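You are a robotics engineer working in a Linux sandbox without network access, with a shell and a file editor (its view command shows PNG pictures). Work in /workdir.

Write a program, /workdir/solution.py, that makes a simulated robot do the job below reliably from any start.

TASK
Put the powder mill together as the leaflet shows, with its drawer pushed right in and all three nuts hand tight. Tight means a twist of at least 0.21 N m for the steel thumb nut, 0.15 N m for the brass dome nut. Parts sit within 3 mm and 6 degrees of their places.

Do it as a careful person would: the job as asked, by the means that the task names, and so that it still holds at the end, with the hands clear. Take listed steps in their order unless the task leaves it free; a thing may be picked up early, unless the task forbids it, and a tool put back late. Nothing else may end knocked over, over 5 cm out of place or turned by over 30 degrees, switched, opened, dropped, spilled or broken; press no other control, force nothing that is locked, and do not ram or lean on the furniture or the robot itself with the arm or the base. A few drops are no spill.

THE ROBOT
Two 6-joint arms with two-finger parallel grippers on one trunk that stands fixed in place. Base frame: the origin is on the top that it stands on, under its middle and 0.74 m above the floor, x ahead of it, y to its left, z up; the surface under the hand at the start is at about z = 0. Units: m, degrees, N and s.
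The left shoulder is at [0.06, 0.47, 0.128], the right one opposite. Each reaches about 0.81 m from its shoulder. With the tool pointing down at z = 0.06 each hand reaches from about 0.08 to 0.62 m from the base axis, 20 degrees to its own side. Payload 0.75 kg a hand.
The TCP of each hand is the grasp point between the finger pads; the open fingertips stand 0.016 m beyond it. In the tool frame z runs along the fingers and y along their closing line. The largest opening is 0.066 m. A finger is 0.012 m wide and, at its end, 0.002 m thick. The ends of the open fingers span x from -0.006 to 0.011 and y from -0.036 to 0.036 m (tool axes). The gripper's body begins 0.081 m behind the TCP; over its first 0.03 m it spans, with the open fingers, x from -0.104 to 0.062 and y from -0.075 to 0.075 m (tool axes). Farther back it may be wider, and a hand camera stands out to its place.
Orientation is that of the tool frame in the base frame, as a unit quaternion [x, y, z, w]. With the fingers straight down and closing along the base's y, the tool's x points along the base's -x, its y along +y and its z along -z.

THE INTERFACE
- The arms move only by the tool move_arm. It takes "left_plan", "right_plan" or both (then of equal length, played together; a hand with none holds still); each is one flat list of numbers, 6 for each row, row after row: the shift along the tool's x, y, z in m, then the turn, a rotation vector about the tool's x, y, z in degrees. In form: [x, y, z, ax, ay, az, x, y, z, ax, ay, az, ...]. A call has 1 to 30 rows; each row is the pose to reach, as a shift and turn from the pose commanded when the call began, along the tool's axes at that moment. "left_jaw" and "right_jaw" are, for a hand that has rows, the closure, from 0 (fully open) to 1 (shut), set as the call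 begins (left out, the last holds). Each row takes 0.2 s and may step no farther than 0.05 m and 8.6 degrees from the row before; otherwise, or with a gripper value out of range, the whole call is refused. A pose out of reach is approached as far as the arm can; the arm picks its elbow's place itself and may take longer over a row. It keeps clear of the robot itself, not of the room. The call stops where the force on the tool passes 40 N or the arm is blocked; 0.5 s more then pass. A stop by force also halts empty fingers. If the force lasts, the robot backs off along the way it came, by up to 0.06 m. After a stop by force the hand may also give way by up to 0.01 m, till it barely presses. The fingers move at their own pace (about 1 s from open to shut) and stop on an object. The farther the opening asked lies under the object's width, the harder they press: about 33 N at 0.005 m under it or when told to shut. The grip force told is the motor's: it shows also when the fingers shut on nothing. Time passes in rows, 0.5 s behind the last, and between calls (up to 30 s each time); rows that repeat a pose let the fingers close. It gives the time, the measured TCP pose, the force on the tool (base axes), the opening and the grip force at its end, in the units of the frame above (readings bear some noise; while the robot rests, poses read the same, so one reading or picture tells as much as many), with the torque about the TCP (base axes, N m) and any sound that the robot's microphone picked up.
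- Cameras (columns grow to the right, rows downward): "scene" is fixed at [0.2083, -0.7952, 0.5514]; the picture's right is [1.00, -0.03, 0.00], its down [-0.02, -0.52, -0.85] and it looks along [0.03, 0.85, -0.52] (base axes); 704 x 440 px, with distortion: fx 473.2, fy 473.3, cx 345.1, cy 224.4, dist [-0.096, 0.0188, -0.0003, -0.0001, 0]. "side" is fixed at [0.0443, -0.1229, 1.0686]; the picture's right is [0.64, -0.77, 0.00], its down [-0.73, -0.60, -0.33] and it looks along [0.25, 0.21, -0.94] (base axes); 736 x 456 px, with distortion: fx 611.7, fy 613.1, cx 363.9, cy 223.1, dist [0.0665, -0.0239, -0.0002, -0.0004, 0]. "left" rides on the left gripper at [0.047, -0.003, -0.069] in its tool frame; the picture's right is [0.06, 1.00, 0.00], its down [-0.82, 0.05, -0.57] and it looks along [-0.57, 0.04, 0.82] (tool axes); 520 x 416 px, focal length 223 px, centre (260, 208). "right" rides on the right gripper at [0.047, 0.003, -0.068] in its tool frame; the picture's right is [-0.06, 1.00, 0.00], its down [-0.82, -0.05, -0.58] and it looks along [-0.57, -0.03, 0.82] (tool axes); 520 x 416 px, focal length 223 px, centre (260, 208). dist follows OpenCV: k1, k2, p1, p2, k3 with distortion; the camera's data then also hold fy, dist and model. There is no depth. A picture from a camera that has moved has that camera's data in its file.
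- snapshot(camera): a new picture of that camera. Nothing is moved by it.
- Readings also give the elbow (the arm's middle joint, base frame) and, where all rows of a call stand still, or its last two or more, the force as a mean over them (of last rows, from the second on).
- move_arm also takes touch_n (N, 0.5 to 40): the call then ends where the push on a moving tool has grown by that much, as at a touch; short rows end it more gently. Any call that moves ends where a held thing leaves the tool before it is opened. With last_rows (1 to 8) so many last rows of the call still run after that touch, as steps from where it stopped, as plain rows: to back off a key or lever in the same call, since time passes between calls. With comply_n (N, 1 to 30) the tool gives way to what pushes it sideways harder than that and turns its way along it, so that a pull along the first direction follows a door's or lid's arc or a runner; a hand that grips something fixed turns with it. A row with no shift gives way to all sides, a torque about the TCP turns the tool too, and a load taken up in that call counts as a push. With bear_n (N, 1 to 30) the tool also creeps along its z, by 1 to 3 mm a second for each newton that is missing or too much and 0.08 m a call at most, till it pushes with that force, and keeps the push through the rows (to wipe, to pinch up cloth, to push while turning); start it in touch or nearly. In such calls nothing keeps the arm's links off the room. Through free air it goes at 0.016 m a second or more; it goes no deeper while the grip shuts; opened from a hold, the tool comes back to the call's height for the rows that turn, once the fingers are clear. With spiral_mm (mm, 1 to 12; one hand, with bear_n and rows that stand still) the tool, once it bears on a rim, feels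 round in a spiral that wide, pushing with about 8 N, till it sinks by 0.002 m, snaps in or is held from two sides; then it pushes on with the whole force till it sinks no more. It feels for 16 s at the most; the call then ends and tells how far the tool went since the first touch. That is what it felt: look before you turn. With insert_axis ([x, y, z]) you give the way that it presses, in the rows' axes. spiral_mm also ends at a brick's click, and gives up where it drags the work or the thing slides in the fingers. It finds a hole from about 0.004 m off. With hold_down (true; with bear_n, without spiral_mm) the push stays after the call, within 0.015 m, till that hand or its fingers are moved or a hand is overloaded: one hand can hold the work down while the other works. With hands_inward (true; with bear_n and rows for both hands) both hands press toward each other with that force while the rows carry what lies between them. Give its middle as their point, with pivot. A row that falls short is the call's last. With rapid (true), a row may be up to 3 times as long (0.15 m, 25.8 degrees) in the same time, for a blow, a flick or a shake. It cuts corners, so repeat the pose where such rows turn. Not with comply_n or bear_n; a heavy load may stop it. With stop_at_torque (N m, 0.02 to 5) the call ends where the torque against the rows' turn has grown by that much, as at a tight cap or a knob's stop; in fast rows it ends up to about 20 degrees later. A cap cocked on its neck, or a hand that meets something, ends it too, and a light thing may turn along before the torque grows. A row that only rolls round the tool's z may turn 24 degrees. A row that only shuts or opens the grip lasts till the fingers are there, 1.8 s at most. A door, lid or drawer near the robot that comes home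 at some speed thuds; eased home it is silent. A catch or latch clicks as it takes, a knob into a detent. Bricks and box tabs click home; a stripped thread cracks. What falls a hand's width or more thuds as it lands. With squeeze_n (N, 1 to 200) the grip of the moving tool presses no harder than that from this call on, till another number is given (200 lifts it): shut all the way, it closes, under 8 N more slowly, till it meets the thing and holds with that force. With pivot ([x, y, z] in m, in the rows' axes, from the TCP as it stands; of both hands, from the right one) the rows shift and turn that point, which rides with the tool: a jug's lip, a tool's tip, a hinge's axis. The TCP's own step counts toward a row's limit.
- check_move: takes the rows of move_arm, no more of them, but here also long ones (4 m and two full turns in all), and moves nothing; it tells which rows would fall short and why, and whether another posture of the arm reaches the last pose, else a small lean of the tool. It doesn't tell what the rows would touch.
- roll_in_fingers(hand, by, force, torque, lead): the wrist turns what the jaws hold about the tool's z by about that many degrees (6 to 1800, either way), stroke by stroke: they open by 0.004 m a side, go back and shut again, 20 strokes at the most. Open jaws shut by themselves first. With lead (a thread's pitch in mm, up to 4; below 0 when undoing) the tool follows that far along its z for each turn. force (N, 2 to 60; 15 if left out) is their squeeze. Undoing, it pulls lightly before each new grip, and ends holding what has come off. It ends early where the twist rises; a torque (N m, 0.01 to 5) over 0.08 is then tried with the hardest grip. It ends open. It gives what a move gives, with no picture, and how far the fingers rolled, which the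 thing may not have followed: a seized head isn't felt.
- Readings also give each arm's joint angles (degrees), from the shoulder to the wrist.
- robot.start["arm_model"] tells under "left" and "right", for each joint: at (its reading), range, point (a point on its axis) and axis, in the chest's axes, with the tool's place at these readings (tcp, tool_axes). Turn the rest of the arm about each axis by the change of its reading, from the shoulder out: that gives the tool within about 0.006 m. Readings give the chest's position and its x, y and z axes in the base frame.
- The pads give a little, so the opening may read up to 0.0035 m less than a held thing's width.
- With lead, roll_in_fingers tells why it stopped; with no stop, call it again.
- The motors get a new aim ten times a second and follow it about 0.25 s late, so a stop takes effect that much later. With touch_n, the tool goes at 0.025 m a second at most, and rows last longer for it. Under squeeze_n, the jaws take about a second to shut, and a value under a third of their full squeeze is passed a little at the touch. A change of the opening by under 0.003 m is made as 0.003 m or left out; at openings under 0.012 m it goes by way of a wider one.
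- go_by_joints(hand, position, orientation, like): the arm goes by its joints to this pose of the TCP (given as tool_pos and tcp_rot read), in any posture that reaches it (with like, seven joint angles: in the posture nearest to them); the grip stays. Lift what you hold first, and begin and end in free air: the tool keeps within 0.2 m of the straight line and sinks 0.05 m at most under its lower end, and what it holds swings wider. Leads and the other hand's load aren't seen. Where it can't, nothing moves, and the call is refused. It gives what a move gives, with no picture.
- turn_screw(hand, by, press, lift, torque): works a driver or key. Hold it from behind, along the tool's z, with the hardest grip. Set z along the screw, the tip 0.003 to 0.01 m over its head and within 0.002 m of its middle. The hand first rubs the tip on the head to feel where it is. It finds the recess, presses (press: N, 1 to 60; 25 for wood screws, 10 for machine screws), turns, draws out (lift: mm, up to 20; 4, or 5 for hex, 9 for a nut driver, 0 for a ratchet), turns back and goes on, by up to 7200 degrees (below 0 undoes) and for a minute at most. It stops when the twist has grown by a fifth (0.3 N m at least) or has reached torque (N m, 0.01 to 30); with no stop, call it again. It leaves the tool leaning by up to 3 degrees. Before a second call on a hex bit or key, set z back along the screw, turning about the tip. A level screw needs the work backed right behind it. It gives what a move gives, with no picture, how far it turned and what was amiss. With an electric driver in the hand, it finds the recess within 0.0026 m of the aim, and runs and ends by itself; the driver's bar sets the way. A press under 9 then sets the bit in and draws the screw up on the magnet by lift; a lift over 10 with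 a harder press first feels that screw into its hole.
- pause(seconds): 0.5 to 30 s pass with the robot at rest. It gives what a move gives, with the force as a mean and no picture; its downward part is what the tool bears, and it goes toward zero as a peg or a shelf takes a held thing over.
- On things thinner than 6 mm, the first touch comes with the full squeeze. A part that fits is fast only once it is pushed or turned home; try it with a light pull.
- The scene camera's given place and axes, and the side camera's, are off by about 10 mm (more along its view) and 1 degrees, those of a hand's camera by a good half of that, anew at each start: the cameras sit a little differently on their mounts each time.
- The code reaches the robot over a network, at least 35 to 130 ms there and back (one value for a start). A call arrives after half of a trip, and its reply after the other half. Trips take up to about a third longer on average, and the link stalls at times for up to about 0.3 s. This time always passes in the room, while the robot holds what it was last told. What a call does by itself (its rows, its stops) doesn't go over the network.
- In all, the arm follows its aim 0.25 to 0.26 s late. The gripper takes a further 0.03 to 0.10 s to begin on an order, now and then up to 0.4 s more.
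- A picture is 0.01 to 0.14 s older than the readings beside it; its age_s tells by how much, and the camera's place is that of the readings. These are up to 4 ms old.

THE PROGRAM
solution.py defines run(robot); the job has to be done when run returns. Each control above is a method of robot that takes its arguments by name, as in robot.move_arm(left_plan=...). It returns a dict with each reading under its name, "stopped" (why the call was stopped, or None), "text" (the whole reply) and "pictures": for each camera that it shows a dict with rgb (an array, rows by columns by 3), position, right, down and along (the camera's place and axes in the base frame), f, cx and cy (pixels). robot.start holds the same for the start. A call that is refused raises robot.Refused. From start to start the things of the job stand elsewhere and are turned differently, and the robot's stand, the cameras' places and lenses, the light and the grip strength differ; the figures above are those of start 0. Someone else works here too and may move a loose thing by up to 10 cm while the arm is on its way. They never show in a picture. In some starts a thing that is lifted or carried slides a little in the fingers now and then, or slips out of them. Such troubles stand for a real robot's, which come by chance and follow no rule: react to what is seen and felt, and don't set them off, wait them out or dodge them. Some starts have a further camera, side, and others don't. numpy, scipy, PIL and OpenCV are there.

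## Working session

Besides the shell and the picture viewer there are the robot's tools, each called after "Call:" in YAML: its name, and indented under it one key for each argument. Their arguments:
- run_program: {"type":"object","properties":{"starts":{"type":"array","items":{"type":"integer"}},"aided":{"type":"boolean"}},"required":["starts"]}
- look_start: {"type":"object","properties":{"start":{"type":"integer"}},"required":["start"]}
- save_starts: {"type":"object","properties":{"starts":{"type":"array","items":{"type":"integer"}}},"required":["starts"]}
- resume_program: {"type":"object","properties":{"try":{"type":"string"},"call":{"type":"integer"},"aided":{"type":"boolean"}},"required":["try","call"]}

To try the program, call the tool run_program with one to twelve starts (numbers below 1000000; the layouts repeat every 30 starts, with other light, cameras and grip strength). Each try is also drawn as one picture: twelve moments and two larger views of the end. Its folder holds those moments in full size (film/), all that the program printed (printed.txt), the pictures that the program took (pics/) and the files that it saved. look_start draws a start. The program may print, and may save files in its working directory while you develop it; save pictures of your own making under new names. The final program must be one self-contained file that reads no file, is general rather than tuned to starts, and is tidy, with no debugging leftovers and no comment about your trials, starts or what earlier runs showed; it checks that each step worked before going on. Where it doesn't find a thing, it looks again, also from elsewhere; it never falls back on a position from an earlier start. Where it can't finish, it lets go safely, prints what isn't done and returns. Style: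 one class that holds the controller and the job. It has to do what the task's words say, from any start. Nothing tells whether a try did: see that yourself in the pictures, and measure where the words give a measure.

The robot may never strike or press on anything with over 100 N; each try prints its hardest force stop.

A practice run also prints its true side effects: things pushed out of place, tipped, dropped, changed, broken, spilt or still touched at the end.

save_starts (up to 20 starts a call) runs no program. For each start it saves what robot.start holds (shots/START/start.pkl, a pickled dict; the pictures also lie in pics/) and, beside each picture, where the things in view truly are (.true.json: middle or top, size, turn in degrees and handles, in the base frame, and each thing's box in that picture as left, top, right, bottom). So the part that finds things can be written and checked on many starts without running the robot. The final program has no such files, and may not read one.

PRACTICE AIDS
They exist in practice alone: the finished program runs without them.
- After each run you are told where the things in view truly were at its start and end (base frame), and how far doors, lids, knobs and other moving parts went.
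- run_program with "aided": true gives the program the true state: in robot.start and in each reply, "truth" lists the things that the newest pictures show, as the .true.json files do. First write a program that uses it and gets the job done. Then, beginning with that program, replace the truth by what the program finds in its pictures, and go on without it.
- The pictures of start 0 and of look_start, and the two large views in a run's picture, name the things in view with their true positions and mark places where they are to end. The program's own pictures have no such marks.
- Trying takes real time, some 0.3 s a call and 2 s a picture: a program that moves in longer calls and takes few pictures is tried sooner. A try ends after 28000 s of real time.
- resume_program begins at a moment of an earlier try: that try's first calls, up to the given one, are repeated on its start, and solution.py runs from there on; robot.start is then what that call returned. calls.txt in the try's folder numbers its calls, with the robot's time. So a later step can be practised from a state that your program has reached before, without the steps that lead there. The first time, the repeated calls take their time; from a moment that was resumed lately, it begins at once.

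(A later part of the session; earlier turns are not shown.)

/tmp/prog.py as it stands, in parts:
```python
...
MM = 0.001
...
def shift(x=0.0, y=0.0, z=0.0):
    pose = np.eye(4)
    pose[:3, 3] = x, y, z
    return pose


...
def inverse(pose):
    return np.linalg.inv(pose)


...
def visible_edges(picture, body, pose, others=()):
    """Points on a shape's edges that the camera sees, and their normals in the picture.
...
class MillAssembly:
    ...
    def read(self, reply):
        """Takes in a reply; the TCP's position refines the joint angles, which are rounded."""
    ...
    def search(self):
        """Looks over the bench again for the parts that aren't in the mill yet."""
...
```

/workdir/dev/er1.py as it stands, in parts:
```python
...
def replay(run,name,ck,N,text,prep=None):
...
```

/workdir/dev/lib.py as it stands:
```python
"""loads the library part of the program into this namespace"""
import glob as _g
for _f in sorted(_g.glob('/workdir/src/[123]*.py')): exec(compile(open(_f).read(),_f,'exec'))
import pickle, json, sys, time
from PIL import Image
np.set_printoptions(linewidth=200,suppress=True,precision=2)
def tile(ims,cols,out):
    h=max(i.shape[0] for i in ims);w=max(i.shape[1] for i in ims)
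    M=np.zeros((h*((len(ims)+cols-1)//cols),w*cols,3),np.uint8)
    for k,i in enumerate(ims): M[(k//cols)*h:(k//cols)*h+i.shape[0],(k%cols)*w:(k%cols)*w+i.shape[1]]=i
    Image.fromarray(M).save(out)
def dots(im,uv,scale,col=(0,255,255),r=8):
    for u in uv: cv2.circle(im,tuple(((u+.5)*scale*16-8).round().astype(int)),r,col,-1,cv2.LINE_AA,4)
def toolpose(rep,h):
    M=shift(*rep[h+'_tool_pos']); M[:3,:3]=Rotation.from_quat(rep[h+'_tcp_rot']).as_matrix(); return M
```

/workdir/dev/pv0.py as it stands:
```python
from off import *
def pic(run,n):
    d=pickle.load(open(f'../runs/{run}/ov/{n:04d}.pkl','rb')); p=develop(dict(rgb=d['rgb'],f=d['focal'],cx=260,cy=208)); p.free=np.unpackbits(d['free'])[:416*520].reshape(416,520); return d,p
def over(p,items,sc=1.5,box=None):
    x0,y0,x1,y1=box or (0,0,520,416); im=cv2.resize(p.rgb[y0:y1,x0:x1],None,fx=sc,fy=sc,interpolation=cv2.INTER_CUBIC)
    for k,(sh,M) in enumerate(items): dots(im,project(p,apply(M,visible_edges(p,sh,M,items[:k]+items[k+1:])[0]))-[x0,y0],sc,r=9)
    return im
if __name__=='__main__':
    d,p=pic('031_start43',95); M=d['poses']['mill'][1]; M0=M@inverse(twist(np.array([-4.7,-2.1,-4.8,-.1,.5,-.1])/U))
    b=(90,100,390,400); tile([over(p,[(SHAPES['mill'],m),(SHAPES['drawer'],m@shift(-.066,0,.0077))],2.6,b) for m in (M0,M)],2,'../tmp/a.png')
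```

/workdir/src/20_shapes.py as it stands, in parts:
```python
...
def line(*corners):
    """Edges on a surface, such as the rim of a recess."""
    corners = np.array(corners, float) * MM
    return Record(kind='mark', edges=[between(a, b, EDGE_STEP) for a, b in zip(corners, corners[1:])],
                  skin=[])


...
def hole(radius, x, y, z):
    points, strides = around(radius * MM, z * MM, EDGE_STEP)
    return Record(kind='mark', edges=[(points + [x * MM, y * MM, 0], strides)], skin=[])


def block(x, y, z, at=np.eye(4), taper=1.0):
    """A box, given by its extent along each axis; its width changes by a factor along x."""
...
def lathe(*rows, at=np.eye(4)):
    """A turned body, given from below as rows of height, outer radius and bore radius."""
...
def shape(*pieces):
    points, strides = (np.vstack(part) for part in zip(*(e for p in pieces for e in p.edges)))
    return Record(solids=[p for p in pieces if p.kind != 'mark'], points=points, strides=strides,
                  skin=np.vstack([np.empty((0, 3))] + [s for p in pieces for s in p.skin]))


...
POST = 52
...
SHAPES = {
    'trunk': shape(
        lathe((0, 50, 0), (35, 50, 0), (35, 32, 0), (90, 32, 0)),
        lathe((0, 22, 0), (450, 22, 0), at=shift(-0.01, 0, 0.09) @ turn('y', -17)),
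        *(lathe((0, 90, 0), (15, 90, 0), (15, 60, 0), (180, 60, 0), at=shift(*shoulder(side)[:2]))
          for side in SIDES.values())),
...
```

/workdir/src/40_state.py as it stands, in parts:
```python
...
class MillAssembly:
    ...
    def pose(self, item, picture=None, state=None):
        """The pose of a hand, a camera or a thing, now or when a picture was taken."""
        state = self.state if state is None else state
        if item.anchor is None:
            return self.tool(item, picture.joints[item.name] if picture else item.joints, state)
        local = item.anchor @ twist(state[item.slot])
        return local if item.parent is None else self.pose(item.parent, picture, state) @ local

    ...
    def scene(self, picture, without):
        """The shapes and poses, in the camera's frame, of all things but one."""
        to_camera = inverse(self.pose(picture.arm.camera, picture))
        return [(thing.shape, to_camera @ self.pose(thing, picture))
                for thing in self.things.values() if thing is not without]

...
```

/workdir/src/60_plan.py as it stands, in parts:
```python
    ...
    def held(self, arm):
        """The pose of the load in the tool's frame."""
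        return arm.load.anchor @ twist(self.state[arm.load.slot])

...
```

```bash
cd /workdir; cat src/20_shapes.py src/30_vision.py
```

```text
# ---------------------------------------------------------------------------- shapes

EDGE_STEP = 0.8 * MM
SKIN_STEP = 1.5 * MM


def between(start, end, step):
    """Evenly spaced points from start to end, and the step from each to the next."""
    count = max(2, round(np.linalg.norm(end - start) / step))
    stride = (end - start) / count
    return start + np.outer(np.arange(count) + 0.5, stride), np.tile(stride, (count, 1))


def around(radius, z, step):
    """The same for a circle about the z axis."""
    count = max(8, round(2 * np.pi * radius / step))
    angle = np.arange(count) * 2 * np.pi / count
    x, y = radius * np.cos(angle), radius * np.sin(angle)
    return np.c_[x, y, np.full(count, z)], np.c_[-y, x, np.zeros(count)] * 2 * np.pi / count


def line(*corners):
    """Edges on a surface, such as the rim of a recess."""
    corners = np.array(corners, float) * MM
    return Record(kind='mark', edges=[between(a, b, EDGE_STEP) for a, b in zip(corners, corners[1:])],
                  skin=[])


def loop(*corners):
    return line(*corners, corners[0])


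def hole(radius, x, y, z):
    points, strides = around(radius * MM, z * MM, EDGE_STEP)
    return Record(kind='mark', edges=[(points + [x * MM, y * MM, 0], strides)], skin=[])


def block(x, y, z, at=np.eye(4), taper=1.0):
    """A box, given by its extent along each axis; its width changes by a factor along x."""
    def placed(points):
        points[:, 1] *= np.interp(points[:, 0], (low[0], high[0]), (1, taper))
        return apply(at, points)

    low, high = np.array([x, y, z], float).T * MM
    corners = np.array(list(itertools.product(x, y, z))) * MM
    edges = [between(*placed(np.array(ends)), EDGE_STEP) for ends in itertools.combinations(corners, 2)
             if np.count_nonzero(ends[0] - ends[1]) == 1]
    axes = [np.linspace(a, b, int((b - a) / SKIN_STEP) + 2) for a, b in zip(low, high)]
    grid = np.stack(np.meshgrid(*axes), -1).reshape(-1, 3)
    skin = placed(grid[((grid == low) | (grid == high)).any(1)])
    return Record(kind='block', at=at, taper=taper, low=low, high=high, edges=edges, skin=[skin])


def lathe(*rows, at=np.eye(4)):
    """A turned body, given from below as rows of height, outer radius and bore radius."""
    rows = np.array(rows, float) * MM
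    outside, inside = rows[:, [0, 1]], rows[::-1, [0, 2]]
    profile = np.vstack([outside, inside])
    profile = profile[np.any(profile != np.roll(profile, 1, 0), 1)]
    edges, skin = [], []
    for before, here, after in zip(np.roll(profile, 1, 0), profile, np.roll(profile, -1, 0)):
        a, b = here - before, after - here
        if here[1] > 0 and a @ b < 0.85 * np.linalg.norm(a) * np.linalg.norm(b):
            points, strides = around(here[1], here[0], EDGE_STEP)
            edges.append((apply(at, points), strides @ at[:3, :3].T))
        skin += [apply(at, around(radius, z, SKIN_STEP)[0])
                 for z, radius in [here, *between(here, after, SKIN_STEP)[0]]]
    widest = rows[:, 1].max()
    return Record(kind='lathe', rows=rows, at=at, edges=edges, skin=skin,
                  low=np.array([-widest, -widest, rows[0, 0]]),
                  high=np.array([widest, widest, rows[-1, 0]]))


def shape(*pieces):
    points, strides = (np.vstack(part) for part in zip(*(e for p in pieces for e in p.edges)))
    return Record(solids=[p for p in pieces if p.kind != 'mark'], points=points, strides=strides,
                  skin=np.vstack([np.empty((0, 3))] + [s for p in pieces for s in p.skin]))


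def contour(solid, eye):
    """The edges along which a turned body curves away from the eye."""
    x, y, height = apply(inverse(solid.at), eye)
    for (z0, r0, _), (z1, r1, _) in zip(solid.rows, solid.rows[1:]):
        if z1 - z0 < MM:
            continue
        cosine = (r0 + (r1 - r0) * (height - z0) / (z1 - z0)) / (np.hypot(x, y) + 1e-9)
        for sign in (1, -1) if abs(cosine) < 1 else ():
            angle = np.arctan2(y, x) + sign * np.arccos(cosine)
            ends = [[r * np.cos(angle), r * np.sin(angle), z] for r, z in ((r0, z0), (r1, z1))]
            yield between(*apply(solid.at, np.array(ends)), EDGE_STEP)


def hidden(body, points, eye):
    """Which points lie behind a shape; all in the shape's own frame."""
    skin = 0.2 * MM
    result = np.zeros(len(points), bool)
    for solid in body.solids:
        back = inverse(solid.at)
        start, end = apply(back, points), apply(back, eye)
        ray = end - start + 1e-12
        near, far = (solid.low + skin - start) / ray, (solid.high - skin - start) / ray
        enter = np.maximum(np.minimum(near, far).max(1), 0)
        leave = np.minimum(np.maximum(near, far).min(1), 1)
        hit = enter < leave
        if hit.any() and (solid.kind == 'lathe' or solid.taper < 1):
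            along = np.linspace(enter[hit], leave[hit], 30)
            x, y, z = (start[hit] + along[..., None] * ray[hit]).T
            if solid.kind == 'lathe':
                radius, heights = np.hypot(x, y), solid.rows[:, 0] + 1e-7 * np.arange(len(solid.rows))
                outer, bore = (np.interp(z, heights, solid.rows[:, k]) for k in (1, 2))
                inside = (radius < outer - skin) & ((radius > bore + skin) | (bore <= 0))
            else:
                scale = np.interp(x, (solid.low[0], solid.high[0]), (1, solid.taper))
                inside = np.abs(y) < scale * solid.high[1] - skin
            hit[hit] = inside.any(1)
        result |= hit
    return result


POST = 52
ALONG_X = turn('y', 90)
SHAPES = {
    'trunk': shape(
        lathe((0, 50, 0), (35, 50, 0), (35, 32, 0), (90, 32, 0)),
        lathe((0, 22, 0), (450, 22, 0), at=shift(-0.01, 0, 0.09) @ turn('y', -17)),
        *(lathe((0, 90, 0), (15, 90, 0), (15, 60, 0), (180, 60, 0), at=shift(*shoulder(side)[:2]))
          for side in SIDES.values())),
    'mill': shape(
        block((-105, 60), (-70, 70), (0, 7.7)),
        block((-54, 55), (-64, 64), (43, 61.8)),
        lathe((61.8, 31, 23.5), (70, 31, 23.5)),
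        hole(4.1, 0, 0, 61.8), hole(2.7, 12.5, 0, 61.8), hole(2.7, -12.5, 0, 61.8),
        *(piece for s in (1, -1) for piece in (
            block((-52, 52), sorted((32 * s, 60.5 * s)), (7.7, 43)),
            lathe((61.8, 6, 0), (130, 6, 0), (130, 3.9, 0), (156.5, 3.9, 0),
                  at=shift(y=s * POST * MM)),
            line((-12.3, 70 * s, 2), (-12.3, 92.3 * s, 2), (12.3, 92.3 * s, 2), (12.3, 70 * s, 2))))),
    'stand': shape(block((-20, 20), (-20, 20), (0, 20))),
    'leaflet': shape(block((0, 1), (-210, 210), (0, 305), at=shift(x=-0.093) @ turn('y', 30))),
    'drawer': shape(
        block((-43.6, 43.6), (-27.7, 27.7), (0, 33)),
        loop((-40.5, -24.5, 33), (40.5, -24.5, 33), (40.5, 24.5, 33), (-40.5, 24.5, 33)),
        lathe((-62.7, 5.6, 0), (-60.1, 8.6, 0), (-53.2, 8.6, 0), (-50.3, 3.8, 0), (-43.6, 3.8, 0),
              at=shift(z=19 * MM) @ ALONG_X)),
    'ring burr': shape(lathe((0, 23, 13.2), (22, 22.4, 17.9))),
    'spindle': shape(
        lathe((0, 3.7, 0), (13, 3.7, 0), (13, 11.7, 0), (35, 7.1, 0), (35, 6, 0), (110, 6, 0),
              (110, 5, 0), (127.4, 5, 0), (127.4, 3, 0), (141, 3, 0))),
    'hopper': shape(lathe((0, 27, 23.7), (14, 27, 23.7), (36, 43, 39.8), (54, 43, 39.8))),
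    'bridge bar': shape(
        block((-67, 67), (-11, 11), (0, 12)),
        hole(6.7, 0, 0, 12), hole(4.5, POST, 0, 12), hole(4.5, -POST, 0, 12)),
    'thumb nut': shape(lathe((0, 5.3, 5.2), (4.2, 13.8, 4.3), (14, 13.8, 4.3))),
    'collar': shape(lathe((0, 12, 6.2), (18, 12, 6.2))),
    'crank': shape(
        block((-11.3, 82.8), (-13, 13), (0, 10), taper=0.62),
        lathe((10, 11.1, 4.9), (18, 11.1, 4.9)),
        lathe((10, 7.1, 0), (20, 10.7, 0), (37.4, 11.1, 0), (44, 7, 0), at=shift(x=75.3 * MM))),
    'dome nut': shape(
        lathe((0, 12.5, 0), (12, 12.5, 0), (12, 9.8, 0), (16.2, 8.9, 0), (19.7, 6.3, 0),
              (21.4, 3.4, 0), (22, 0, 0))),
}
GRIPPER_BODY = np.array(list(itertools.product((-104, 62), (-75, 75), (-135, -76)))) * MM
DOORWAY = block((-185, -105), (-58, 58), (0, 1)).skin[0]


def finger_edges(width):
    """The clearest edges of both fingers at this opening, in the tool's frame."""
    edges = [((-2.05, 0.25, 13), (-17.4, 4.44, -30)), ((9.16, 3.07, 13), (16.8, 19.5, -25)),
             ((1.42, 2.15, -5), (-7.56, 4.6, -30)), ((-0.5, -0.1, 15.1), (6, -0.05, 15.3))]
    return shape(*(line(*[(x, s * (y + width / 2 / MM), z) for x, y, z in edge])
                   for edge in edges for s in (1, -1)))


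def finger_hull(width, side, heights, count=2):
    """Points on the wedge that encloses a finger, at these distances from its tip."""
    points = []
    for up in heights:
        across = np.linspace(-2 - 0.37 * up, 9 + 0.22 * up, count)
        outward = np.linspace(0, 2.2 + 0.43 * up, count)
        points += [(x, side * (y + width / 2 / MM), FINGERTIP / MM - up)
                   for x in across for y in outward if x in across[[0, -1]] or y in outward[[0, -1]]]
    return np.array(points) * MM


def finger_points(width):
    heights = [0, 3, 6, 10, 14, 19, 25, 32, 40, 50, 60, 72, 85]
    return np.vstack([finger_hull(width, side, heights, 5) for side in (1, -1)])


@functools.lru_cache(maxsize=64)
def gripper_points(width):
    """Points on the fingers, the gripper's body and the wrist, in the tool's frame."""
    parts = [finger_points(width)]
    for x, y, levels in (((-106, 66), (-77, 77), (-76, -95, -115, -135)),
                         ((-60, 60), (-60, 60), (-160, -185, -210, -235))):
        grid = np.stack(np.meshgrid(np.linspace(*x, 19), np.linspace(*y, 17), levels), -1).reshape(-1, 3)
        outer = np.isin(grid[:, 0], x) | np.isin(grid[:, 1], y) | (grid[:, 2] == -76)
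        parts.append(grid[outer] * MM)
    camera = itertools.product((32, 42, 52, 62), (-15, -5, 5, 15), (-56,))
    return np.vstack([*parts, np.array(list(camera)) * MM])


# ---------------------------------------------------------------------------- pictures

def camera_pose(shot):
    pose = shift(*shot['position'])
    pose[:3, :3] = Rotation.from_matrix(np.c_[shot['right'], shot['down'], shot['along']]).as_matrix()
    return pose


def direction_field(image):
    """The direction of the edges at each pixel, as the cosine and sine of twice its angle."""
    smooth = cv2.GaussianBlur(image, (0, 0), 0.7)
    dx, dy = cv2.Sobel(smooth, -1, 1, 0) / 8, cv2.Sobel(smooth, -1, 0, 1) / 8
    field = np.dstack([(dx * dx - dy * dy).sum(2), (2 * dx * dy).sum(2)])
    return field / ((dx * dx + dy * dy).sum(2, keepdims=True) + 40)


def doubled(normals):
    """Unit vectors in the form that a direction field has."""
    return np.c_[normals[:, 0] ** 2 - normals[:, 1] ** 2, 2 * normals[:, 0] * normals[:, 1]]


def develop(shot):
    """A picture with its light and its field of edge directions, sharp and blurred."""
    light = cv2.GaussianBlur(shot['rgb'].astype(np.float32) ** 2, (0, 0), 0.6)
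    field = direction_field(np.sqrt(light))
    return Record(rgb=shot['rgb'], light=light, field=field,
                  coarse=cv2.GaussianBlur(field, (0, 0), 1.8), focal=shot['f'],
                  centre=np.array([shot['cx'], shot['cy']]) - 0.5,
                  free=np.ones(light.shape[:2], np.uint8))


def project(picture, points):
    """Pixels of points in the camera's frame."""
    return points[..., :2] / np.maximum(points[..., 2:], 0.002) * picture.focal + picture.centre


def sample(image, pixels, mode=cv2.INTER_LINEAR):
    """The image at a table of pixels; zero outside it."""
    return cv2.remap(image, pixels.astype(np.float32), None, mode)


def blank(mask, picture, points):
    """Clears in a mask the convex hull of points that are given in the camera's frame."""
    pixels = project(picture, points[points[:, 2] > 0]).clip(-3e4, 3e4).round().astype(np.int32)
    if len(pixels):
        cv2.fillConvexPoly(mask, cv2.convexHull(pixels), 0)


def visible_edges(picture, body, pose, others=()):
    """Points on a shape's edges that the camera sees, and their normals in the picture.

    The poses of the shape and of the others that may hide it are in the camera's frame.
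    """
    eye = inverse(pose)[:3, 3]
    edges = [(body.points, body.strides)]
    edges += [edge for s in body.solids if s.kind == 'lathe' for edge in contour(s, eye)]
    points, strides = (np.vstack(part) for part in zip(*edges))
    seen = apply(pose, points)
    pixels = project(picture, seen)
    step = project(picture, apply(pose, points + strides)) - pixels
    length = np.linalg.norm(step, axis=1)
    height, width = picture.free.shape
    good = (seen[:, 2] > 0.02) & np.all((pixels > 4) & (pixels < [width - 5, height - 5]), 1)
    good &= length * seen[:, 2] > 0.25 * EDGE_STEP * picture.focal
    good &= np.diff(np.cumsum(length * good) // 2.5, prepend=-1) > 0
    index = np.flatnonzero(good)
    column, row = pixels[index].round().astype(int).T
    index = index[picture.free[row, column] > 0]
    for other, place in [(body, pose), *others]:
        back = inverse(place)
        index = index[~hidden(other, apply(back, seen[index]), back[:3, 3])]
    return points[index], step[index][:, ::-1] * [-1, 1] / length[index, None]


def edge_slopes(picture, pose, points):
    """How the points' pixels move with each of the six coordinates of a twist of the pose."""
    steps = np.diag([MM] * 3 + [0.5] * 3) * 0.01
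    pixels = project(picture, apply(pose, points))
    return np.stack([(project(picture, apply(pose @ twist(step), points)) - pixels) / step.sum()
                     for step in steps], -1)


def edge_agreement(picture, field, pose, twists, points, normals):
    """For each twist of the pose: how well the picture's edges run along the shape's, -1 to 1."""
    turns = Rotation.from_rotvec(twists[:, 3:], degrees=True).as_matrix()
    moved = points @ turns.transpose(0, 2, 1) + twists[:, None, :3]
    return (sample(field, project(picture, apply(pose, moved))) * doubled(normals)).sum(2).mean(1)


def search_pose(picture, pose, doubt, points, normals, random):
    """The twist, within the covariance doubt, that best lays the edges on the picture."""
    few = slice(None, None, 1 + len(points) // 160)
    points, normals = points[few], normals[few]
    slopes = edge_slopes(picture, pose, points)
    gain = np.einsum('nij,nik->jk', slopes, slopes) / len(points)
    values, axes = np.linalg.eigh(doubt)
    root = axes * np.sqrt(np.maximum(values, 0))
    pixels, mixes = np.linalg.eigh(root.T @ gain @ root)
    root, pixels = root @ mixes, np.sqrt(np.maximum(pixels, 1e-9))
    count = int(np.clip(np.prod(1 + 1.5 * pixels) * 8, 200, 6000))
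    tries = 1.3 * random.standard_normal((count, 6)) * np.minimum(pixels, 1)
    tries[0] = 0
    for field, scatter in ((picture.coarse, 2.0), (picture.coarse, 1.0), (picture.field, 0.5),
                           (picture.field, 0.0)):
        score = edge_agreement(picture, field, pose, tries @ root.T, points, normals)
        best = tries[np.argsort(0.004 * (tries ** 2).sum(1) - score)[:15]]
        noise = random.standard_normal((20, 15, 6)) * np.minimum(scatter / pixels, pixels).clip(0, 0.6)
        tries = np.vstack([best, (best + noise).reshape(-1, 6)])
    return root @ best[0]


def nearest_edges(picture, pixels, normals, reach):
    """The distance along each normal to the best edge within reach, and how clear that is."""
    along = np.arange(-reach - 1, reach + 1.25, 0.5)
    rays = pixels[:, None] + along[:, None] * normals[:, None]
    across = (normals[:, ::-1] * [1, -1])[:, None]
    light = sum(sample(picture.light, rays + k * across) for k in (-1.2, 0, 1.2)) / 3
    level = np.sqrt(gaussian_filter1d(light.mean(2), 8, axis=1, mode='nearest'))[:, 1:-1]
    slope = np.linalg.norm(light[:, 2:] - light[:, :-2], axis=2) / (2 * level + 20)
    left, middle, right = slope[:, :-2], slope[:, 1:-1], slope[:, 2:]
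    along = along[2:-2]
    merit = ((middle >= left) & (middle > right) & (middle > 3)) * np.sqrt(np.minimum(middle, 40))
    merit = merit * np.exp(-0.5 * (along / (0.6 * reach)) ** 2)
    peak = np.arange(len(pixels)), merit.argmax(1)
    bend = np.minimum(left[peak] - 2 * middle[peak] + right[peak], -1e-6)
    offset = along[peak[1]] + np.clip(0.25 * (left[peak] - right[peak]) / bend, -0.5, 0.5)
    return offset, (merit[peak] > 0) * np.minimum(middle[peak] / 15, 1)


def edge_evidence(picture, pose, points, normals, reach):
    """What the picture says about a twist of the pose, as information matrix and vector."""
    offset, weight = nearest_edges(picture, project(picture, apply(pose, points)), normals, reach)
    rows = np.einsum('ni,nij->nj', normals, edge_slopes(picture, pose, points))
    weight = weight / (1 + (offset / (0.35 * reach)) ** 2) / (1 + len(points) / 100) / 0.6 ** 2
    return rows.T * weight @ rows, rows.T * weight @ offset
```

View /workdir/tmp/a.png

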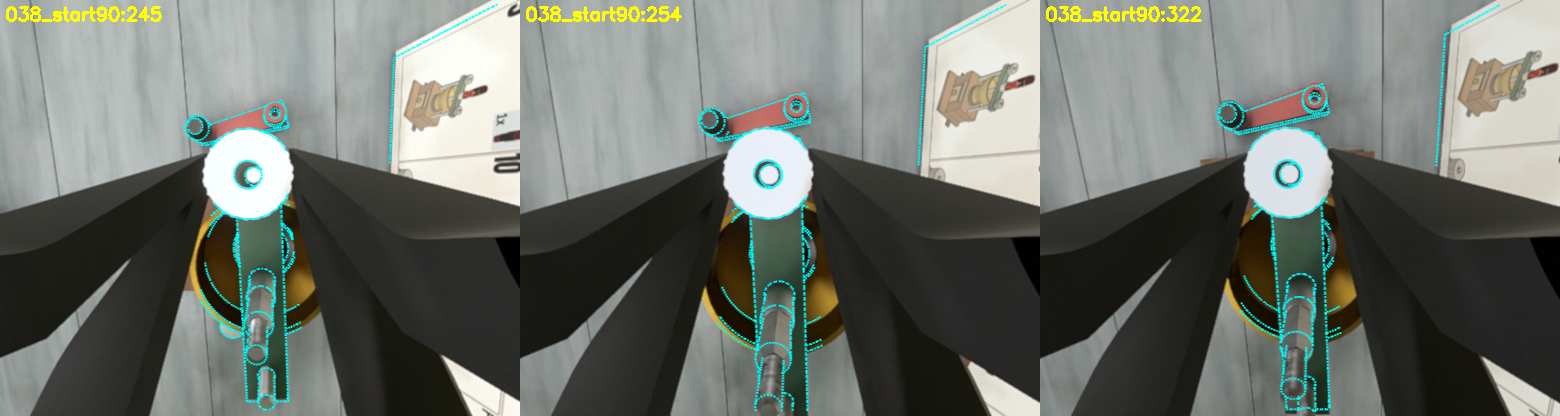

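```bash
cd /workdir/dev; cat er1.py; cat tp0.py; cat ov4.py; nproc
```

```text
"""replays the filter for the thumb nuts from take to first press"""
from tp0 import *
import re,os
def cases():
    for f in sorted(_g.glob('/workdir/runs/03[1357]*/log.txt')):
        run=f.split('/')[-2]; L=open(f).read()
        for name,ck in (('thumb nut 1','08'),('thumb nut 2','09')):
            m=re.search(r'===== put in the '+name+r' # (\d+)\n(.*?)press left',L,re.S)
            if not m or '!!' in m[2] or m[2].count(' take ')!=1 or name not in m[2].split('\n')[0]: continue
            N=[int(n) for n in re.findall(r'#(\d+) fit thumb',m[2])]
            if float(re.findall(r'load true \[(.*?)\]',m[2])[-1].split()[2])>100: yield run,name,ck,N,m[2]
import glob as _g
def replay(run,name,ck,N,text,prep=None):
    s=Rec(f'../runs/{run}/ck_{ck}.pkl'); part=s.things[name]; lags=pickle.load(open(f'../runs/{run}/lags.pkl','rb')); out=[]
    if prep: prep(s)
    for k,n in enumerate(N):
        d,p=pic(run,n); arm=p.arm=[a for a in s.arms if a.name==d['arm']][0]
        if k==2:
            arm.joints=[l for l in lags if l['n']<n-1][-1]['j1']; tool=s.pose(arm); lying=s.pose(part); across=apply(inverse(tool)@lying,np.array([0,0,.007]))[1]
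            s.attach(part,arm,tool@shift(y=-across)@inverse(tool)@lying,spread(.8,.8,.8,1.5,1.5,0)); arm.load=part; arm.watcher=None
        arm.joints=d['joints']; p.joints={a.name:a.joints for a in s.arms}; p.width=d['width']
        s.snapshot=lambda a:None; s.as_picture=lambda a,b:p; s.mask_hands=lambda p:None
        if k==0: s.attach(part,None,s.pose(part))
        if k<2: s.see(arm,part,(3,.5)[k]**2*spread(1,1,0,0,0,0),.25)
        else: s.check_load(arm)
    e=(inverse(s.pose(s.things['mill']))@s.pose(part))[:3,3]
    M=truemill(int(run[9:])); T=[t for t in d['truth'] if t['name']=='steel thumb nut' and t['centre'][2]>.1]
    sp=[t['centre'][:2] for n in N for t in pic0(run,n) if t['name'] in('burr spindle','ring burr')]; M[:2,3]=np.mean(sp,0)
    return min([(e+[0,0,.007]-apply(inverse(M),np.array(t['centre'])))*1000 for t in T],key=np.linalg.norm)
def pic0(run,n): return pickle.load(open(f'../runs/{run}/ov/{n:04d}.pkl','rb'))['truth']
def join(s,names):
    mill=s.things['mill']; sh=mill.shape
    for n in names:
        t=s.things[n]; P=inverse(s.pose(mill))@s.pose(t)
        sh=Record(solids=sh.solids,skin=sh.skin,points=np.vstack([sh.points,apply(P,t.shape.points)]),strides=np.vstack([sh.strides,t.shape.strides@P[:3,:3].T]))
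    mill.shape=sh
if __name__=='__main__':
    C=[c for c in cases() if c[3][-1]!=573]
    for v in sys.argv[1:]:
        if 'n' in v: SHAPES['thumb nut']=shape(lathe((0,7.5,6.5),(float(os.environ.get('H',4)),13.8,4.3),(14,13.8,4.3)))
        prep=lambda s:join(s,['bridge bar']*('b' in v)+['hopper']*('h' in v))
        E=np.array([replay(*c,prep) for c in C]); o=np.argsort(-np.linalg.norm(E,axis=1))[:6]
        print(v,len(E),'mean',E.mean(0),'sd',E.std(0),*[f'{C[i][0][9:]}:{C[i][3][-1]}{E[i].round(1)}' for i in o],flush=True)
from pv0 import *
import __main__
class Rec(MillAssembly):
    def __init__(s,ck):
        d=pickle.load(open(ck,'rb')); d.pop('n'); s.__dict__.update(d)
        for t in s.things.values():
            if t.kind in SHAPES: t.shape=SHAPES[t.kind]
if __name__=='__main__':
  run='031_start48'
  for first in (631,662,694):
    s=Rec(f'../runs/{run}/ck_13.pkl'); s.sought='crank'
    P=[]
    for n in range(first,first+24,2):
        d,p=pic(run,n); p.camera=d['cam']; P.append(p)
    names=[p.name for p in s.loose_parts()]
    s.cover(P,[t for n,t in s.things.items() if n not in names])
    t0=time.time()
    for look in [LOOKS['crank'],*tipped_looks('crank')]:
        C=sorted(candidates('crank',look,4,P,s.random),key=lambda c:-c[0])[:3]
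        print(' | '.join(f'{c:.2f} {(apply(p,SHAPES["crank"].skin.mean(0))*1000).round()} h{heading(p):.0f}' for c,p in C),round(time.time()-t0))
    print(names,s.locate(names,P)); T=s.pose(s.things['crank']); print(T[:3,3],heading(T),tilt(T))
    print([t for t in d['truth'] if 'crank' in t['name']])
  d,p=pic(run,720); Image.fromarray(over(p,[(SHAPES['crank'],inverse(d['cam'])@T)],2)).save('../tmp/a.png')
"""ov4.py scale x0,y0,x1,y1 run:n ... : crops, plain over marked"""
import sys,pickle,numpy as np,cv2
from lib import tile,dots
A=[];B=[]; sc=float(sys.argv[1]); x0,y0,x1,y1=map(int,sys.argv[2].split(','))
for a in sys.argv[3:]:
    run,n=a.split(':'); d=pickle.load(open(f'/workdir/runs/{run}/ov/{int(n):04d}.pkl','rb')); im=cv2.resize(d['rgb'][y0:y1,x0:x1],None,fx=sc,fy=sc,interpolation=cv2.INTER_CUBIC); im=(255*(im/255)**.75).astype(np.uint8); A.append(im.copy())
    dots(im,d['edges']-[x0,y0],sc,r=9); cv2.putText(im,a,(5,20),0,.6,(255,255,0),2); B.append(im)
tile(A+B,len(A),'/workdir/tmp/a.png')
2
```

```bash
cd /workdir/dev; cat pv0.py | head -30; python ov4.py 8 220,145,280,205 038_start90:248 038_start90:254 038_start90:322
```

```text
from off import *
def pic(run,n):
    d=pickle.load(open(f'../runs/{run}/ov/{n:04d}.pkl','rb')); p=develop(dict(rgb=d['rgb'],f=d['focal'],cx=260,cy=208)); p.free=np.unpackbits(d['free'])[:416*520].reshape(416,520); return d,p
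def over(p,items,sc=1.5,box=None):
    x0,y0,x1,y1=box or (0,0,520,416); im=cv2.resize(p.rgb[y0:y1,x0:x1],None,fx=sc,fy=sc,interpolation=cv2.INTER_CUBIC)
    for k,(sh,M) in enumerate(items): dots(im,project(p,apply(M,visible_edges(p,sh,M,items[:k]+items[k+1:])[0]))-[x0,y0],sc,r=9)
    return im
if __name__=='__main__':
    d,p=pic('031_start43',95); M=d['poses']['mill'][1]; M0=M@inverse(twist(np.array([-4.7,-2.1,-4.8,-.1,.5,-.1])/U))
    b=(90,100,390,400); tile([over(p,[(SHAPES['mill'],m),(SHAPES['drawer'],m@shift(-.066,0,.0077))],2.6,b) for m in (M0,M)],2,'../tmp/a.png')
```

View /workdir/tmp/a.png

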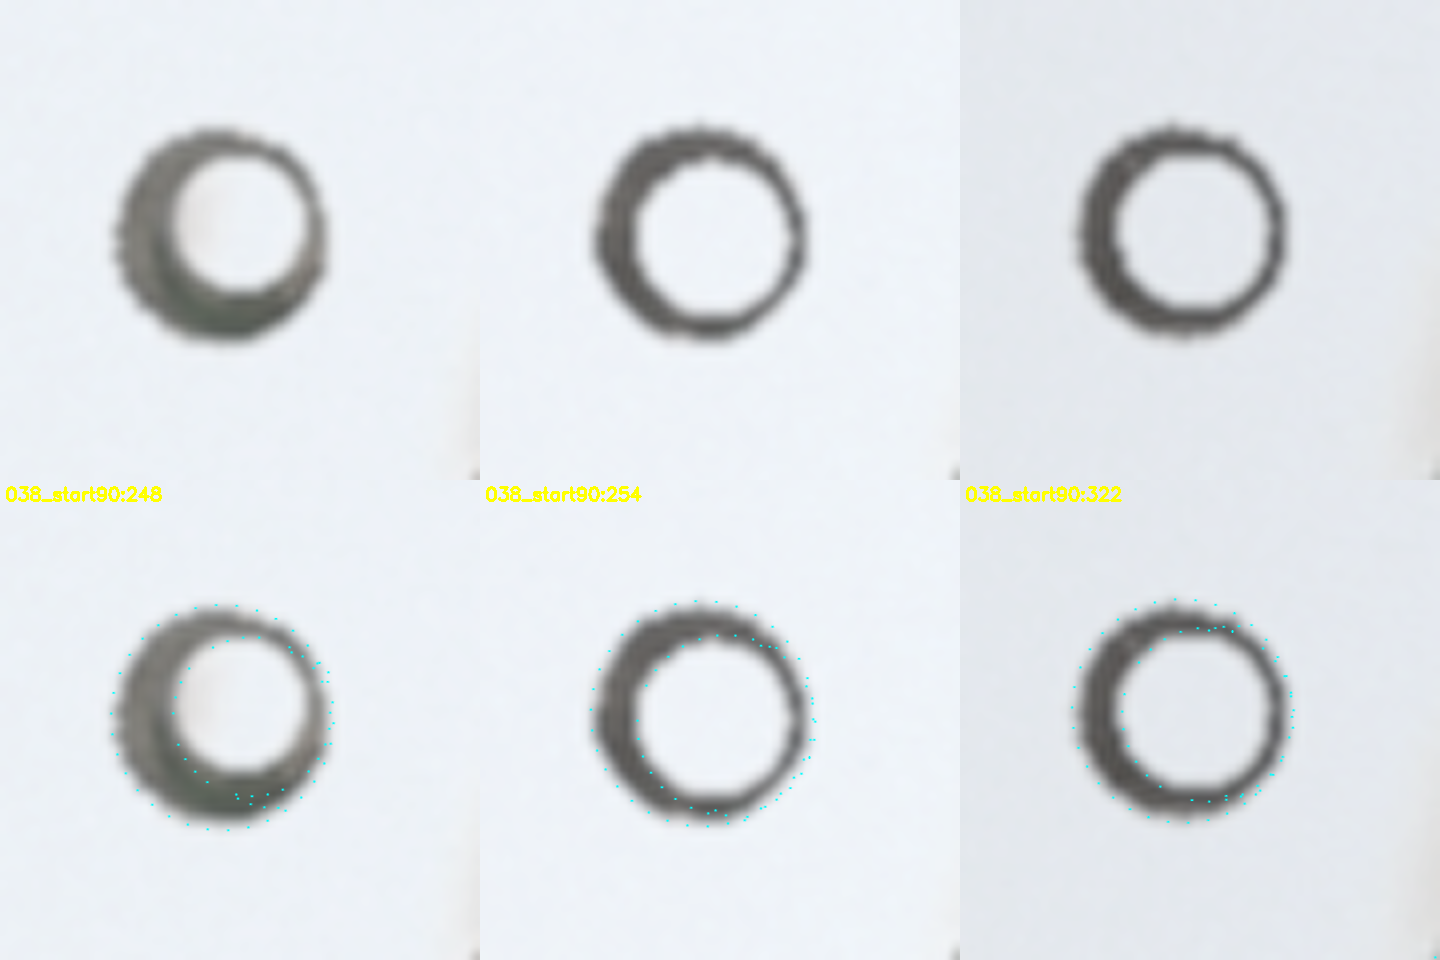

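```bash
cd /workdir/dev; cat > er2.py <<'EOF'
"""replays the filter for the thumb nuts from take to release, with variants of the post"""
from er1 import *
import er1
def cases2():
    for f in sorted(er1._g.glob('/workdir/runs/03[378]*/log.txt')):
        run=f.split('/')[-2]; L=open(f).read()
        for name,ck in (('thumb nut 1','08'),('thumb nut 2','09')):
            m=re.search(r'===== put in the '+name+r' # (\d+)\n(.*?)(let go|!!)',L,re.S)
            if not m or 'press left' not in m[2] or m[2].count(' take ')!=1 or name not in m[2].split('\n')[0]: continue
            N=[int(n) for n in re.findall(r'#(\d+) fit thumb',m[2])][:16]
            if float(re.findall(r'load true \[(.*?)\]',m[2])[-1].split()[2])>100: yield run,name,ck,N,m[2]
def mill(rows):
    return shape(block((-105, 60), (-70, 70), (0, 7.7)),block((-54, 55), (-64, 64), (43, 61.8)),lathe((61.8, 31, 23.5), (70, 31, 23.5)),
        hole(4.1, 0, 0, 61.8), hole(2.7, 12.5, 0, 61.8), hole(2.7, -12.5, 0, 61.8),
        *(piece for s in (1, -1) for piece in (block((-52, 52), sorted((32 * s, 60.5 * s)), (7.7, 43)),
            lathe((61.8, 6, 0), (130, 6, 0), *rows,at=shift(y=s * POST * MM)),
            line((-12.3, 70 * s, 2), (-12.3, 92.3 * s, 2), (12.3, 92.3 * s, 2), (12.3, 70 * s, 2)))))
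if __name__=='__main__':
    C=[c for c in cases2() if 573 not in c[3]]
    for v in sys.argv[1:]:
        r,h,b=map(float,v.split(','))
        SHAPES['mill']=mill([(130,r,0),(h,r,0)]); SHAPES['thumb nut']=shape(lathe((0, 5.3, 5.2), (4.2, 13.8, b), (14, 13.8, b)))
        E=np.array([replay(*c) for c in C]); o=np.argsort(-np.linalg.norm(E,axis=1))[:6]
        print(v,len(E),'mean',E.mean(0),'sd',E.std(0),*[f'{C[i][0][:3]}/{C[i][0][9:]}:{C[i][3][-1]}{E[i].round(1)}' for i in o],flush=True)
EOF
export OMP_NUM_THREADS=1; (timeout 560 python er2.py 3.9,156.5,4.3 3.5,156.5,4.3 > ../tmp/o1.txt 2>&1 &) ; timeout 560 python er2.py 3.3,156.5,4.3 3.5,156.5,4.1 > ../tmp/o2.txt 2>&1; sleep 5; cat ../tmp/o1.txt ../tmp/o2.txt
```

```text
3.9,156.5,4.3 44 mean [-0.08 -0.3   1.2 ] sd [0.69 0.73 1.01] 037/90:307[ 1.  -1.1  4.6] 033/62:468[ 2.5  0.5 -2.4] 033/63:307[1.  1.1 2.8] 037/87:365[-0.8  0.9  2.6] 038/90:288[-0.4  0.1  2.8] 037/85:338[ 0.1 -1.7  1.7]
3.5,156.5,4.3 44 mean [-0.01 -0.36  1.16] sd [0.71 0.75 1.24] 037/90:307[ 1.4 -2.1  7.4] 033/62:468[ 2.4  0.6 -2.4] 033/63:307[1.3 1.1 2.7] 037/87:365[-0.5  0.8  2.4] 037/85:338[ 0.1 -1.7  1.7] 037/91:349[ 0.3 -0.9  2. ]
3.3,156.5,4.3 44 mean [ 0.03 -0.36  1.11] sd [0.72 0.75 1.04] 037/90:307[ 1.4 -1.8  4.9] 033/62:468[ 2.4  0.6 -2.4] 038/90:288[ 0.2 -0.3  3.2] 033/63:307[1.5 1.2 2.5] 037/87:365[-0.5  0.8  2.4] 037/85:338[ 0.2 -1.7  1.7]
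3.5,156.5,4.1 44 mean [-0.1  -0.45  1.21] sd [0.68 0.8  1.1 ] 037/85:294[-0.2 -3.2 -2.5] 038/90:288[0.1 0.1 3.9] 037/90:307[ 0.8 -0.6  3.6] 033/62:468[ 2.5  0.6 -2.3] 037/87:365[-0.7  0.6  2.5] 033/63:307[1.1 0.5 2.3]
```

```bash
cd /workdir/dev; cat > er3.py <<'EOF'
from er2 import *
C=[c for c in cases2() if c[0] in sys.argv[1].split(',') and c[1]==sys.argv[2]]
for c in C:
    def prep(s):
        old=s.find; part=s.things[c[1]]
        def rel(): return (inverse(s.pose(s.things['mill']))@s.pose(part))[:3,3]*1000
        def find(thing,p,*a,**k):
            e0=rel(); pose=inverse(s.pose(p.arm.camera,p))@s.pose(thing,p); n=len(visible_edges(p,thing.shape,pose,s.scene(p,thing))[0])
            r=old(thing,p,*a,**k); print('   ',thing.name,n,r,(rel()-e0).round(2),end='' if thing.name=='mill' else f'  -> {rel().round(1)} held {(s.held(p.arm)[:3,3]*1000).round(1) if p.arm.load else ""} {p.joints[p.arm.name].round(0)}\n'); return r
        s.find=find
    print(c[0],c[3]); print(replay(*c,prep)); print([l.split()[-1] for l in re.findall(r'load true \[(.*?) ?\]',c[4])])
EOF
python er3.py 038_start90,037_start90 'thumb nut 1'
```

```text
037_start90 [255, 257, 261, 263, 267, 272, 274, 277, 281, 283, 289, 294, 298, 300, 303, 307]
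    mill 601 True [-0.01  0.    0.  ]    thumb nut 1 95 True [-0.85  0.38  0.  ]  -> [ -44.4 -111.     0. ] held  [ 48.  13. 113.  35.  35. 111.]
    mill 581 True [ 0.   -0.02  0.  ]    thumb nut 1 118 True [-0.03 -0.07  0.  ]  -> [ -44.4 -111.1    0. ] held  [ 49.  15. 115.  39.  31. 107.]
    mill 582 True [-0.11 -0.02  0.01]    thumb nut 1 101 True [0.32 0.45 1.12]  -> [ -44.4 -111.5   31.2] held [-0.8  0.3 17.4] [ 48.  14. 114.  37.  33. 109.]
    mill 70 True [-0.84  0.96 -0.51]    thumb nut 1 112 True [ 0.03 -0.04  0.23]  -> [ -2.5  50.4 169.5] held [-0.7  0.3 17.2] [ 57.  36.  50.  18.  69. 139.]
    mill 44 True [0.36 0.44 0.71]    thumb nut 1 112 True [ 0.07 -0.29  0.24]  -> [  0.5  50.5 158.2] held [-0.8  0.4 16.9] [ 57.  35.  53.  18.  66. 138.]
    mill 32 True [0.36 0.19 0.59]    thumb nut 1 121 True [-0.    0.03  0.12]  -> [  0.6  51.5 151.9] held [-0.7  0.4 16.8] [ 57.  37.  52.  19.  68. 138.]
    mill 31 True [-0.3   0.15 -0.09]    thumb nut 1 121 True [-0.01  0.13 -0.12]  -> [  0.5  51.4 152.1] held [-0.7  0.4 16.9] [ 57.  37.  51.  18.  69. 138.]
    mill 39 True [ 0.19 -0.03  0.36]    thumb nut 1 114 True [-0.01  0.07 -0.08]  -> [  0.6  51.3 154.7] held [-0.7  0.4 17. ] [ 57.  37.  51.  18.  68. 138.]
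    mill 35 True [-0.18 -0.15  0.34]    thumb nut 1 113 True [ 0.01  0.06 -0.04]  -> [  0.6  51.6 152.4] held [-0.6  0.4 17.1] [ 57.  37.  51.  18.  68. 139.]
    mill 35 True [-0.09  0.05  0.31]    thumb nut 1 113 True [-0.01 -0.02 -0.02]  -> [  0.2  51.2 152.5] held [-0.7  0.4 17.1] [ 57.  38.  50.  18.  69. 139.]
    mill 45 True [0.01 0.03 0.08]    thumb nut 1 113 True [ 0.01  0.15 -0.02]  -> [  0.3  51.  154.8] held [-0.5  0.4 17.2] [ 58.  36.  52.  17.  68. 139.]
    mill 45 True [ 0.25 -0.21  0.61]    thumb nut 1 112 True [-0.01  0.03 -0.03]  -> [  0.3  50.9 155.7] held [-0.5  0.4 17.2] [ 58.  36.  51.  16.  68. 140.]
    mill 27 True [-0.15  0.09  0.64]    thumb nut 1 107 True [-0.01  0.16 -0.01]  -> [  0.3  50.8 153.4] held [-0.4  0.4 17.3] [ 57.  37.  51.  18.  68. 139.]
    mill 40 True [0.1  0.18 0.32]    thumb nut 1 115 True [ 0.01 -0.08  0.09]  -> [  0.3  51.7 156.7] held [-0.4  0.4 17.2] [ 57.  37.  50.  18.  69. 139.]
    mill 41 True [-0.14  0.02  0.15]    thumb nut 1 119 True [ 0.02 -0.05  0.07]  -> [  0.7  51.8 157.5] held [-0.4  0.4 17.1] [ 57.  37.  50.  18.  69. 139.]
    mill 33 True [0.25 0.22 0.17]    thumb nut 1 120 True [-0.   -0.38  0.1 ]  -> [  0.7  51.5 153.6] held [-0.7  0.4 16.9] [ 57.  35.  54.  19.  65. 138.]
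[ 1.   -1.06  4.55]
['30.', '169.', '156.', '149.', '150.', '152.', '149.', '149.', '151.', '151.', '149.', '153.', '153.', '149.', '150.', '154.', '149.', '150.', '152.', '149.', '151.', '151.', '149.', '160.', '151.', '149.', '151.', '157.', '154.', '153.', '149.', '151.', '153.', '151.', '150.', '151.', '157.', '157.', '157.', '163.', '149.', '155.', '153.', '153.', '153.', '152.', '151.', '158.', '149.']
038_start90 [236, 238, 242, 245, 248, 254, 256, 259, 263, 265, 271, 276, 281, 284, 286, 288]
    mill 0 False [0. 0. 0.]    thumb nut 1 93 True [0.37 1.12 0.  ]  -> [-127.9 -247.3    0. ] held  [ 57.  18. 105.  -1.  86.  -5.]
    mill 0 False [0. 0. 0.]    thumb nut 1 118 True [ 0.04 -0.03  0.  ]  -> [-127.8 -247.3    0. ] held  [ 57.  21. 106.  -1.  82.  -5.]
    mill 0 False [0. 0. 0.]    thumb nut 1 104 True [-0.    0.02  0.45]  -> [-126.8 -246.7   33.2] held [-2.5  0.  18.9] [ 57.  18. 106.  -1.  84.  -5.]
    mill 66 True [-0.53  1.64  0.31]    thumb nut 1 103 True [-0.02 -0.01  0.35]  -> [ -0.6  51.7 166.9] held [-2.3 -0.  18.6] [ 57.  37.  48.  19.  71. 140.]
    mill 67 True [0.14 0.06 0.19]    thumb nut 1 103 True [0.01 0.01 0.1 ]  -> [  0.3  51.3 161.9] held [-2.3  0.  18.5] [ 57.  36.  50.  18.  69. 140.]
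    mill 31 True [0.09 0.15 0.36]    thumb nut 1 102 True [ 0.02  0.22 -0.04]  -> [ -0.1  52.4 151.3] held [-2.1  0.  18.7] [ 57.  38.  50.  19.  69. 139.]
    mill 30 True [ 0.02 -0.09  0.58]    thumb nut 1 103 True [ 0.03  0.07 -0.04]  -> [ -0.1  52.4 151.8] held [-2.1  0.1 18.7] [ 57.  38.  48.  18.  71. 139.]
    mill 40 True [ 0.11 -0.09  0.34]    thumb nut 1 103 True [ 0.03  0.03 -0.02]  -> [  0.2  52.  156.6] held [-2.   0.1 18.8] [ 57.  38.  47.  18.  71. 140.]
    mill 35 True [-0.09 -0.23  0.41]    thumb nut 1 103 True [ 0.02  0.06 -0.02]  -> [  0.1  51.9 152.5] held [-2.   0.1 18.8] [ 57.  39.  47.  18.  72. 140.]
    mill 40 True [-0.02 -0.04  0.46]    thumb nut 1 103 True [ 0.02  0.05 -0.02]  -> [  0.   52.  152.8] held [-2.   0.1 18.9] [ 57.  39.  46.  18.  73. 140.]
    mill 36 True [0.11 0.27 0.46]    thumb nut 1 103 True [ 0.02  0.11 -0.  ]  -> [ -0.2  51.6 155.3] held [-1.9  0.1 18.9] [ 57.  38.  48.  18.  71. 140.]
    mill 55 True [0.   0.23 0.11]    thumb nut 1 103 True [ 0.02  0.24 -0.04]  -> [  0.3  51.7 155.8] held [-1.7  0.2 19.1] [ 58.  38.  48.  17.  71. 140.]
    mill 45 True [-0.08  0.26  0.11]    thumb nut 1 103 True [ 0.02  0.12 -0.01]  -> [  0.1  51.8 155.4] held [-1.6  0.2 19.1] [ 57.  39.  47.  18.  72. 140.]
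    mill 42 True [ 0.17 -0.12 -0.2 ]    thumb nut 1 103 True [ 0.02  0.2  -0.01]  -> [  0.1  52.1 152.9] held [-1.4  0.2 19.2] [ 57.  39.  46.  17.  73. 141.]
    mill 63 True [-0.4   0.16  0.01]    thumb nut 1 103 True [0.01 0.05 0.01]  -> [  0.5  51.8 155.8] held [-1.4  0.2 19.2] [ 58.  40.  44.  17.  75. 141.]
    mill 55 True [ 0.1  -0.21 -0.1 ]    thumb nut 1 103 True [ 0.01  0.03 -0.  ]  -> [  0.4  52.6 157.8] held [-1.3  0.2 19.3] [ 58.  40.  43.  17.  75. 141.]
[-0.37  0.1   2.79]
['33.', '166.', '161.', '149.', '149.', '154.', '149.', '149.', '152.', '151.', '151.', '149.', '153.', '155.', '157.', '161.', '160.', '156.', '161.', '163.', '149.', '149.', '155.', '149.', '149.']
```

```bash
cd /workdir/dev; cat > er4.py <<'EOF'
from er2 import *
C=[c for c in cases2() if 573 not in c[3]]
for v in sys.argv[1:]:
    def prep(s):
        old=s.find
        def find(thing,p,*a,**k):
            if thing.name=='mill':
                pose=inverse(s.pose(p.arm.camera,p))@s.pose(thing,p); n=len(visible_edges(p,thing.shape,pose,s.scene(p,thing))[0])
                if n<int(v): return False
            return old(thing,p,*a,**k)
        s.find=find
    E=np.array([replay(*c,prep) for c in C]); o=np.argsort(-np.linalg.norm(E,axis=1))[:6]
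    print(v,len(E),'mean',E.mean(0),'sd',E.std(0),*[f'{C[i][0][:3]}/{C[i][0][9:]}:{C[i][3][-1]}{E[i].round(1)}' for i in o],flush=True)
EOF
export OMP_NUM_THREADS=1; (timeout 560 python er4.py 50 130 > ../tmp/o1.txt 2>&1 &) ; timeout 560 python er4.py 80 100000 > ../tmp/o2.txt 2>&1; sleep 20; cat ../tmp/o1.txt ../tmp/o2.txt
```

```text
50 44 mean [-0.09 -0.32  1.12] sd [0.68 0.72 0.85] 033/62:468[ 2.5  0.5 -2.4] 033/63:307[1.  1.1 2.8] 037/87:365[-0.8  0.9  2.6] 037/85:338[ 0.1 -1.7  1.7] 037/91:349[ 0.2 -0.9  2.2] 037/82:296[-0.7  0.1  2.2]
130 44 mean [-0.03 -0.38  1.07] sd [0.73 0.72 0.81] 033/62:468[ 2.5  0.5 -2.4] 037/87:365[-0.8  0.9  2.6] 033/60:267[ 0.7 -1.   2.2] 033/63:307[1.8 0.6 1.6] 037/85:338[ 0.1 -1.7  1.7] 037/91:349[ 0.2 -0.9  2.2]
80 44 mean [-0.08 -0.34  1.09] sd [0.69 0.74 0.83] 033/62:468[ 2.5  0.5 -2.4] 033/63:307[1.  1.1 2.8] 037/87:365[-0.8  0.9  2.6] 037/85:338[ 0.1 -1.7  1.7] 037/91:349[ 0.2 -0.9  2.2] 037/82:296[-0.7  0.1  2.2]
100000 44 mean [-0.   -0.52  1.03] sd [0.78 0.78 0.79] 033/62:468[ 2.3  0.5 -2.4] 033/60:267[ 0.7 -1.   2.2] 033/63:307[1.8 0.6 1.6] 037/85:338[ 0.  -1.7  1.8] 037/91:349[ 0.6 -1.4  1.8] 037/87:365[-0.9  0.6  1.9]
```

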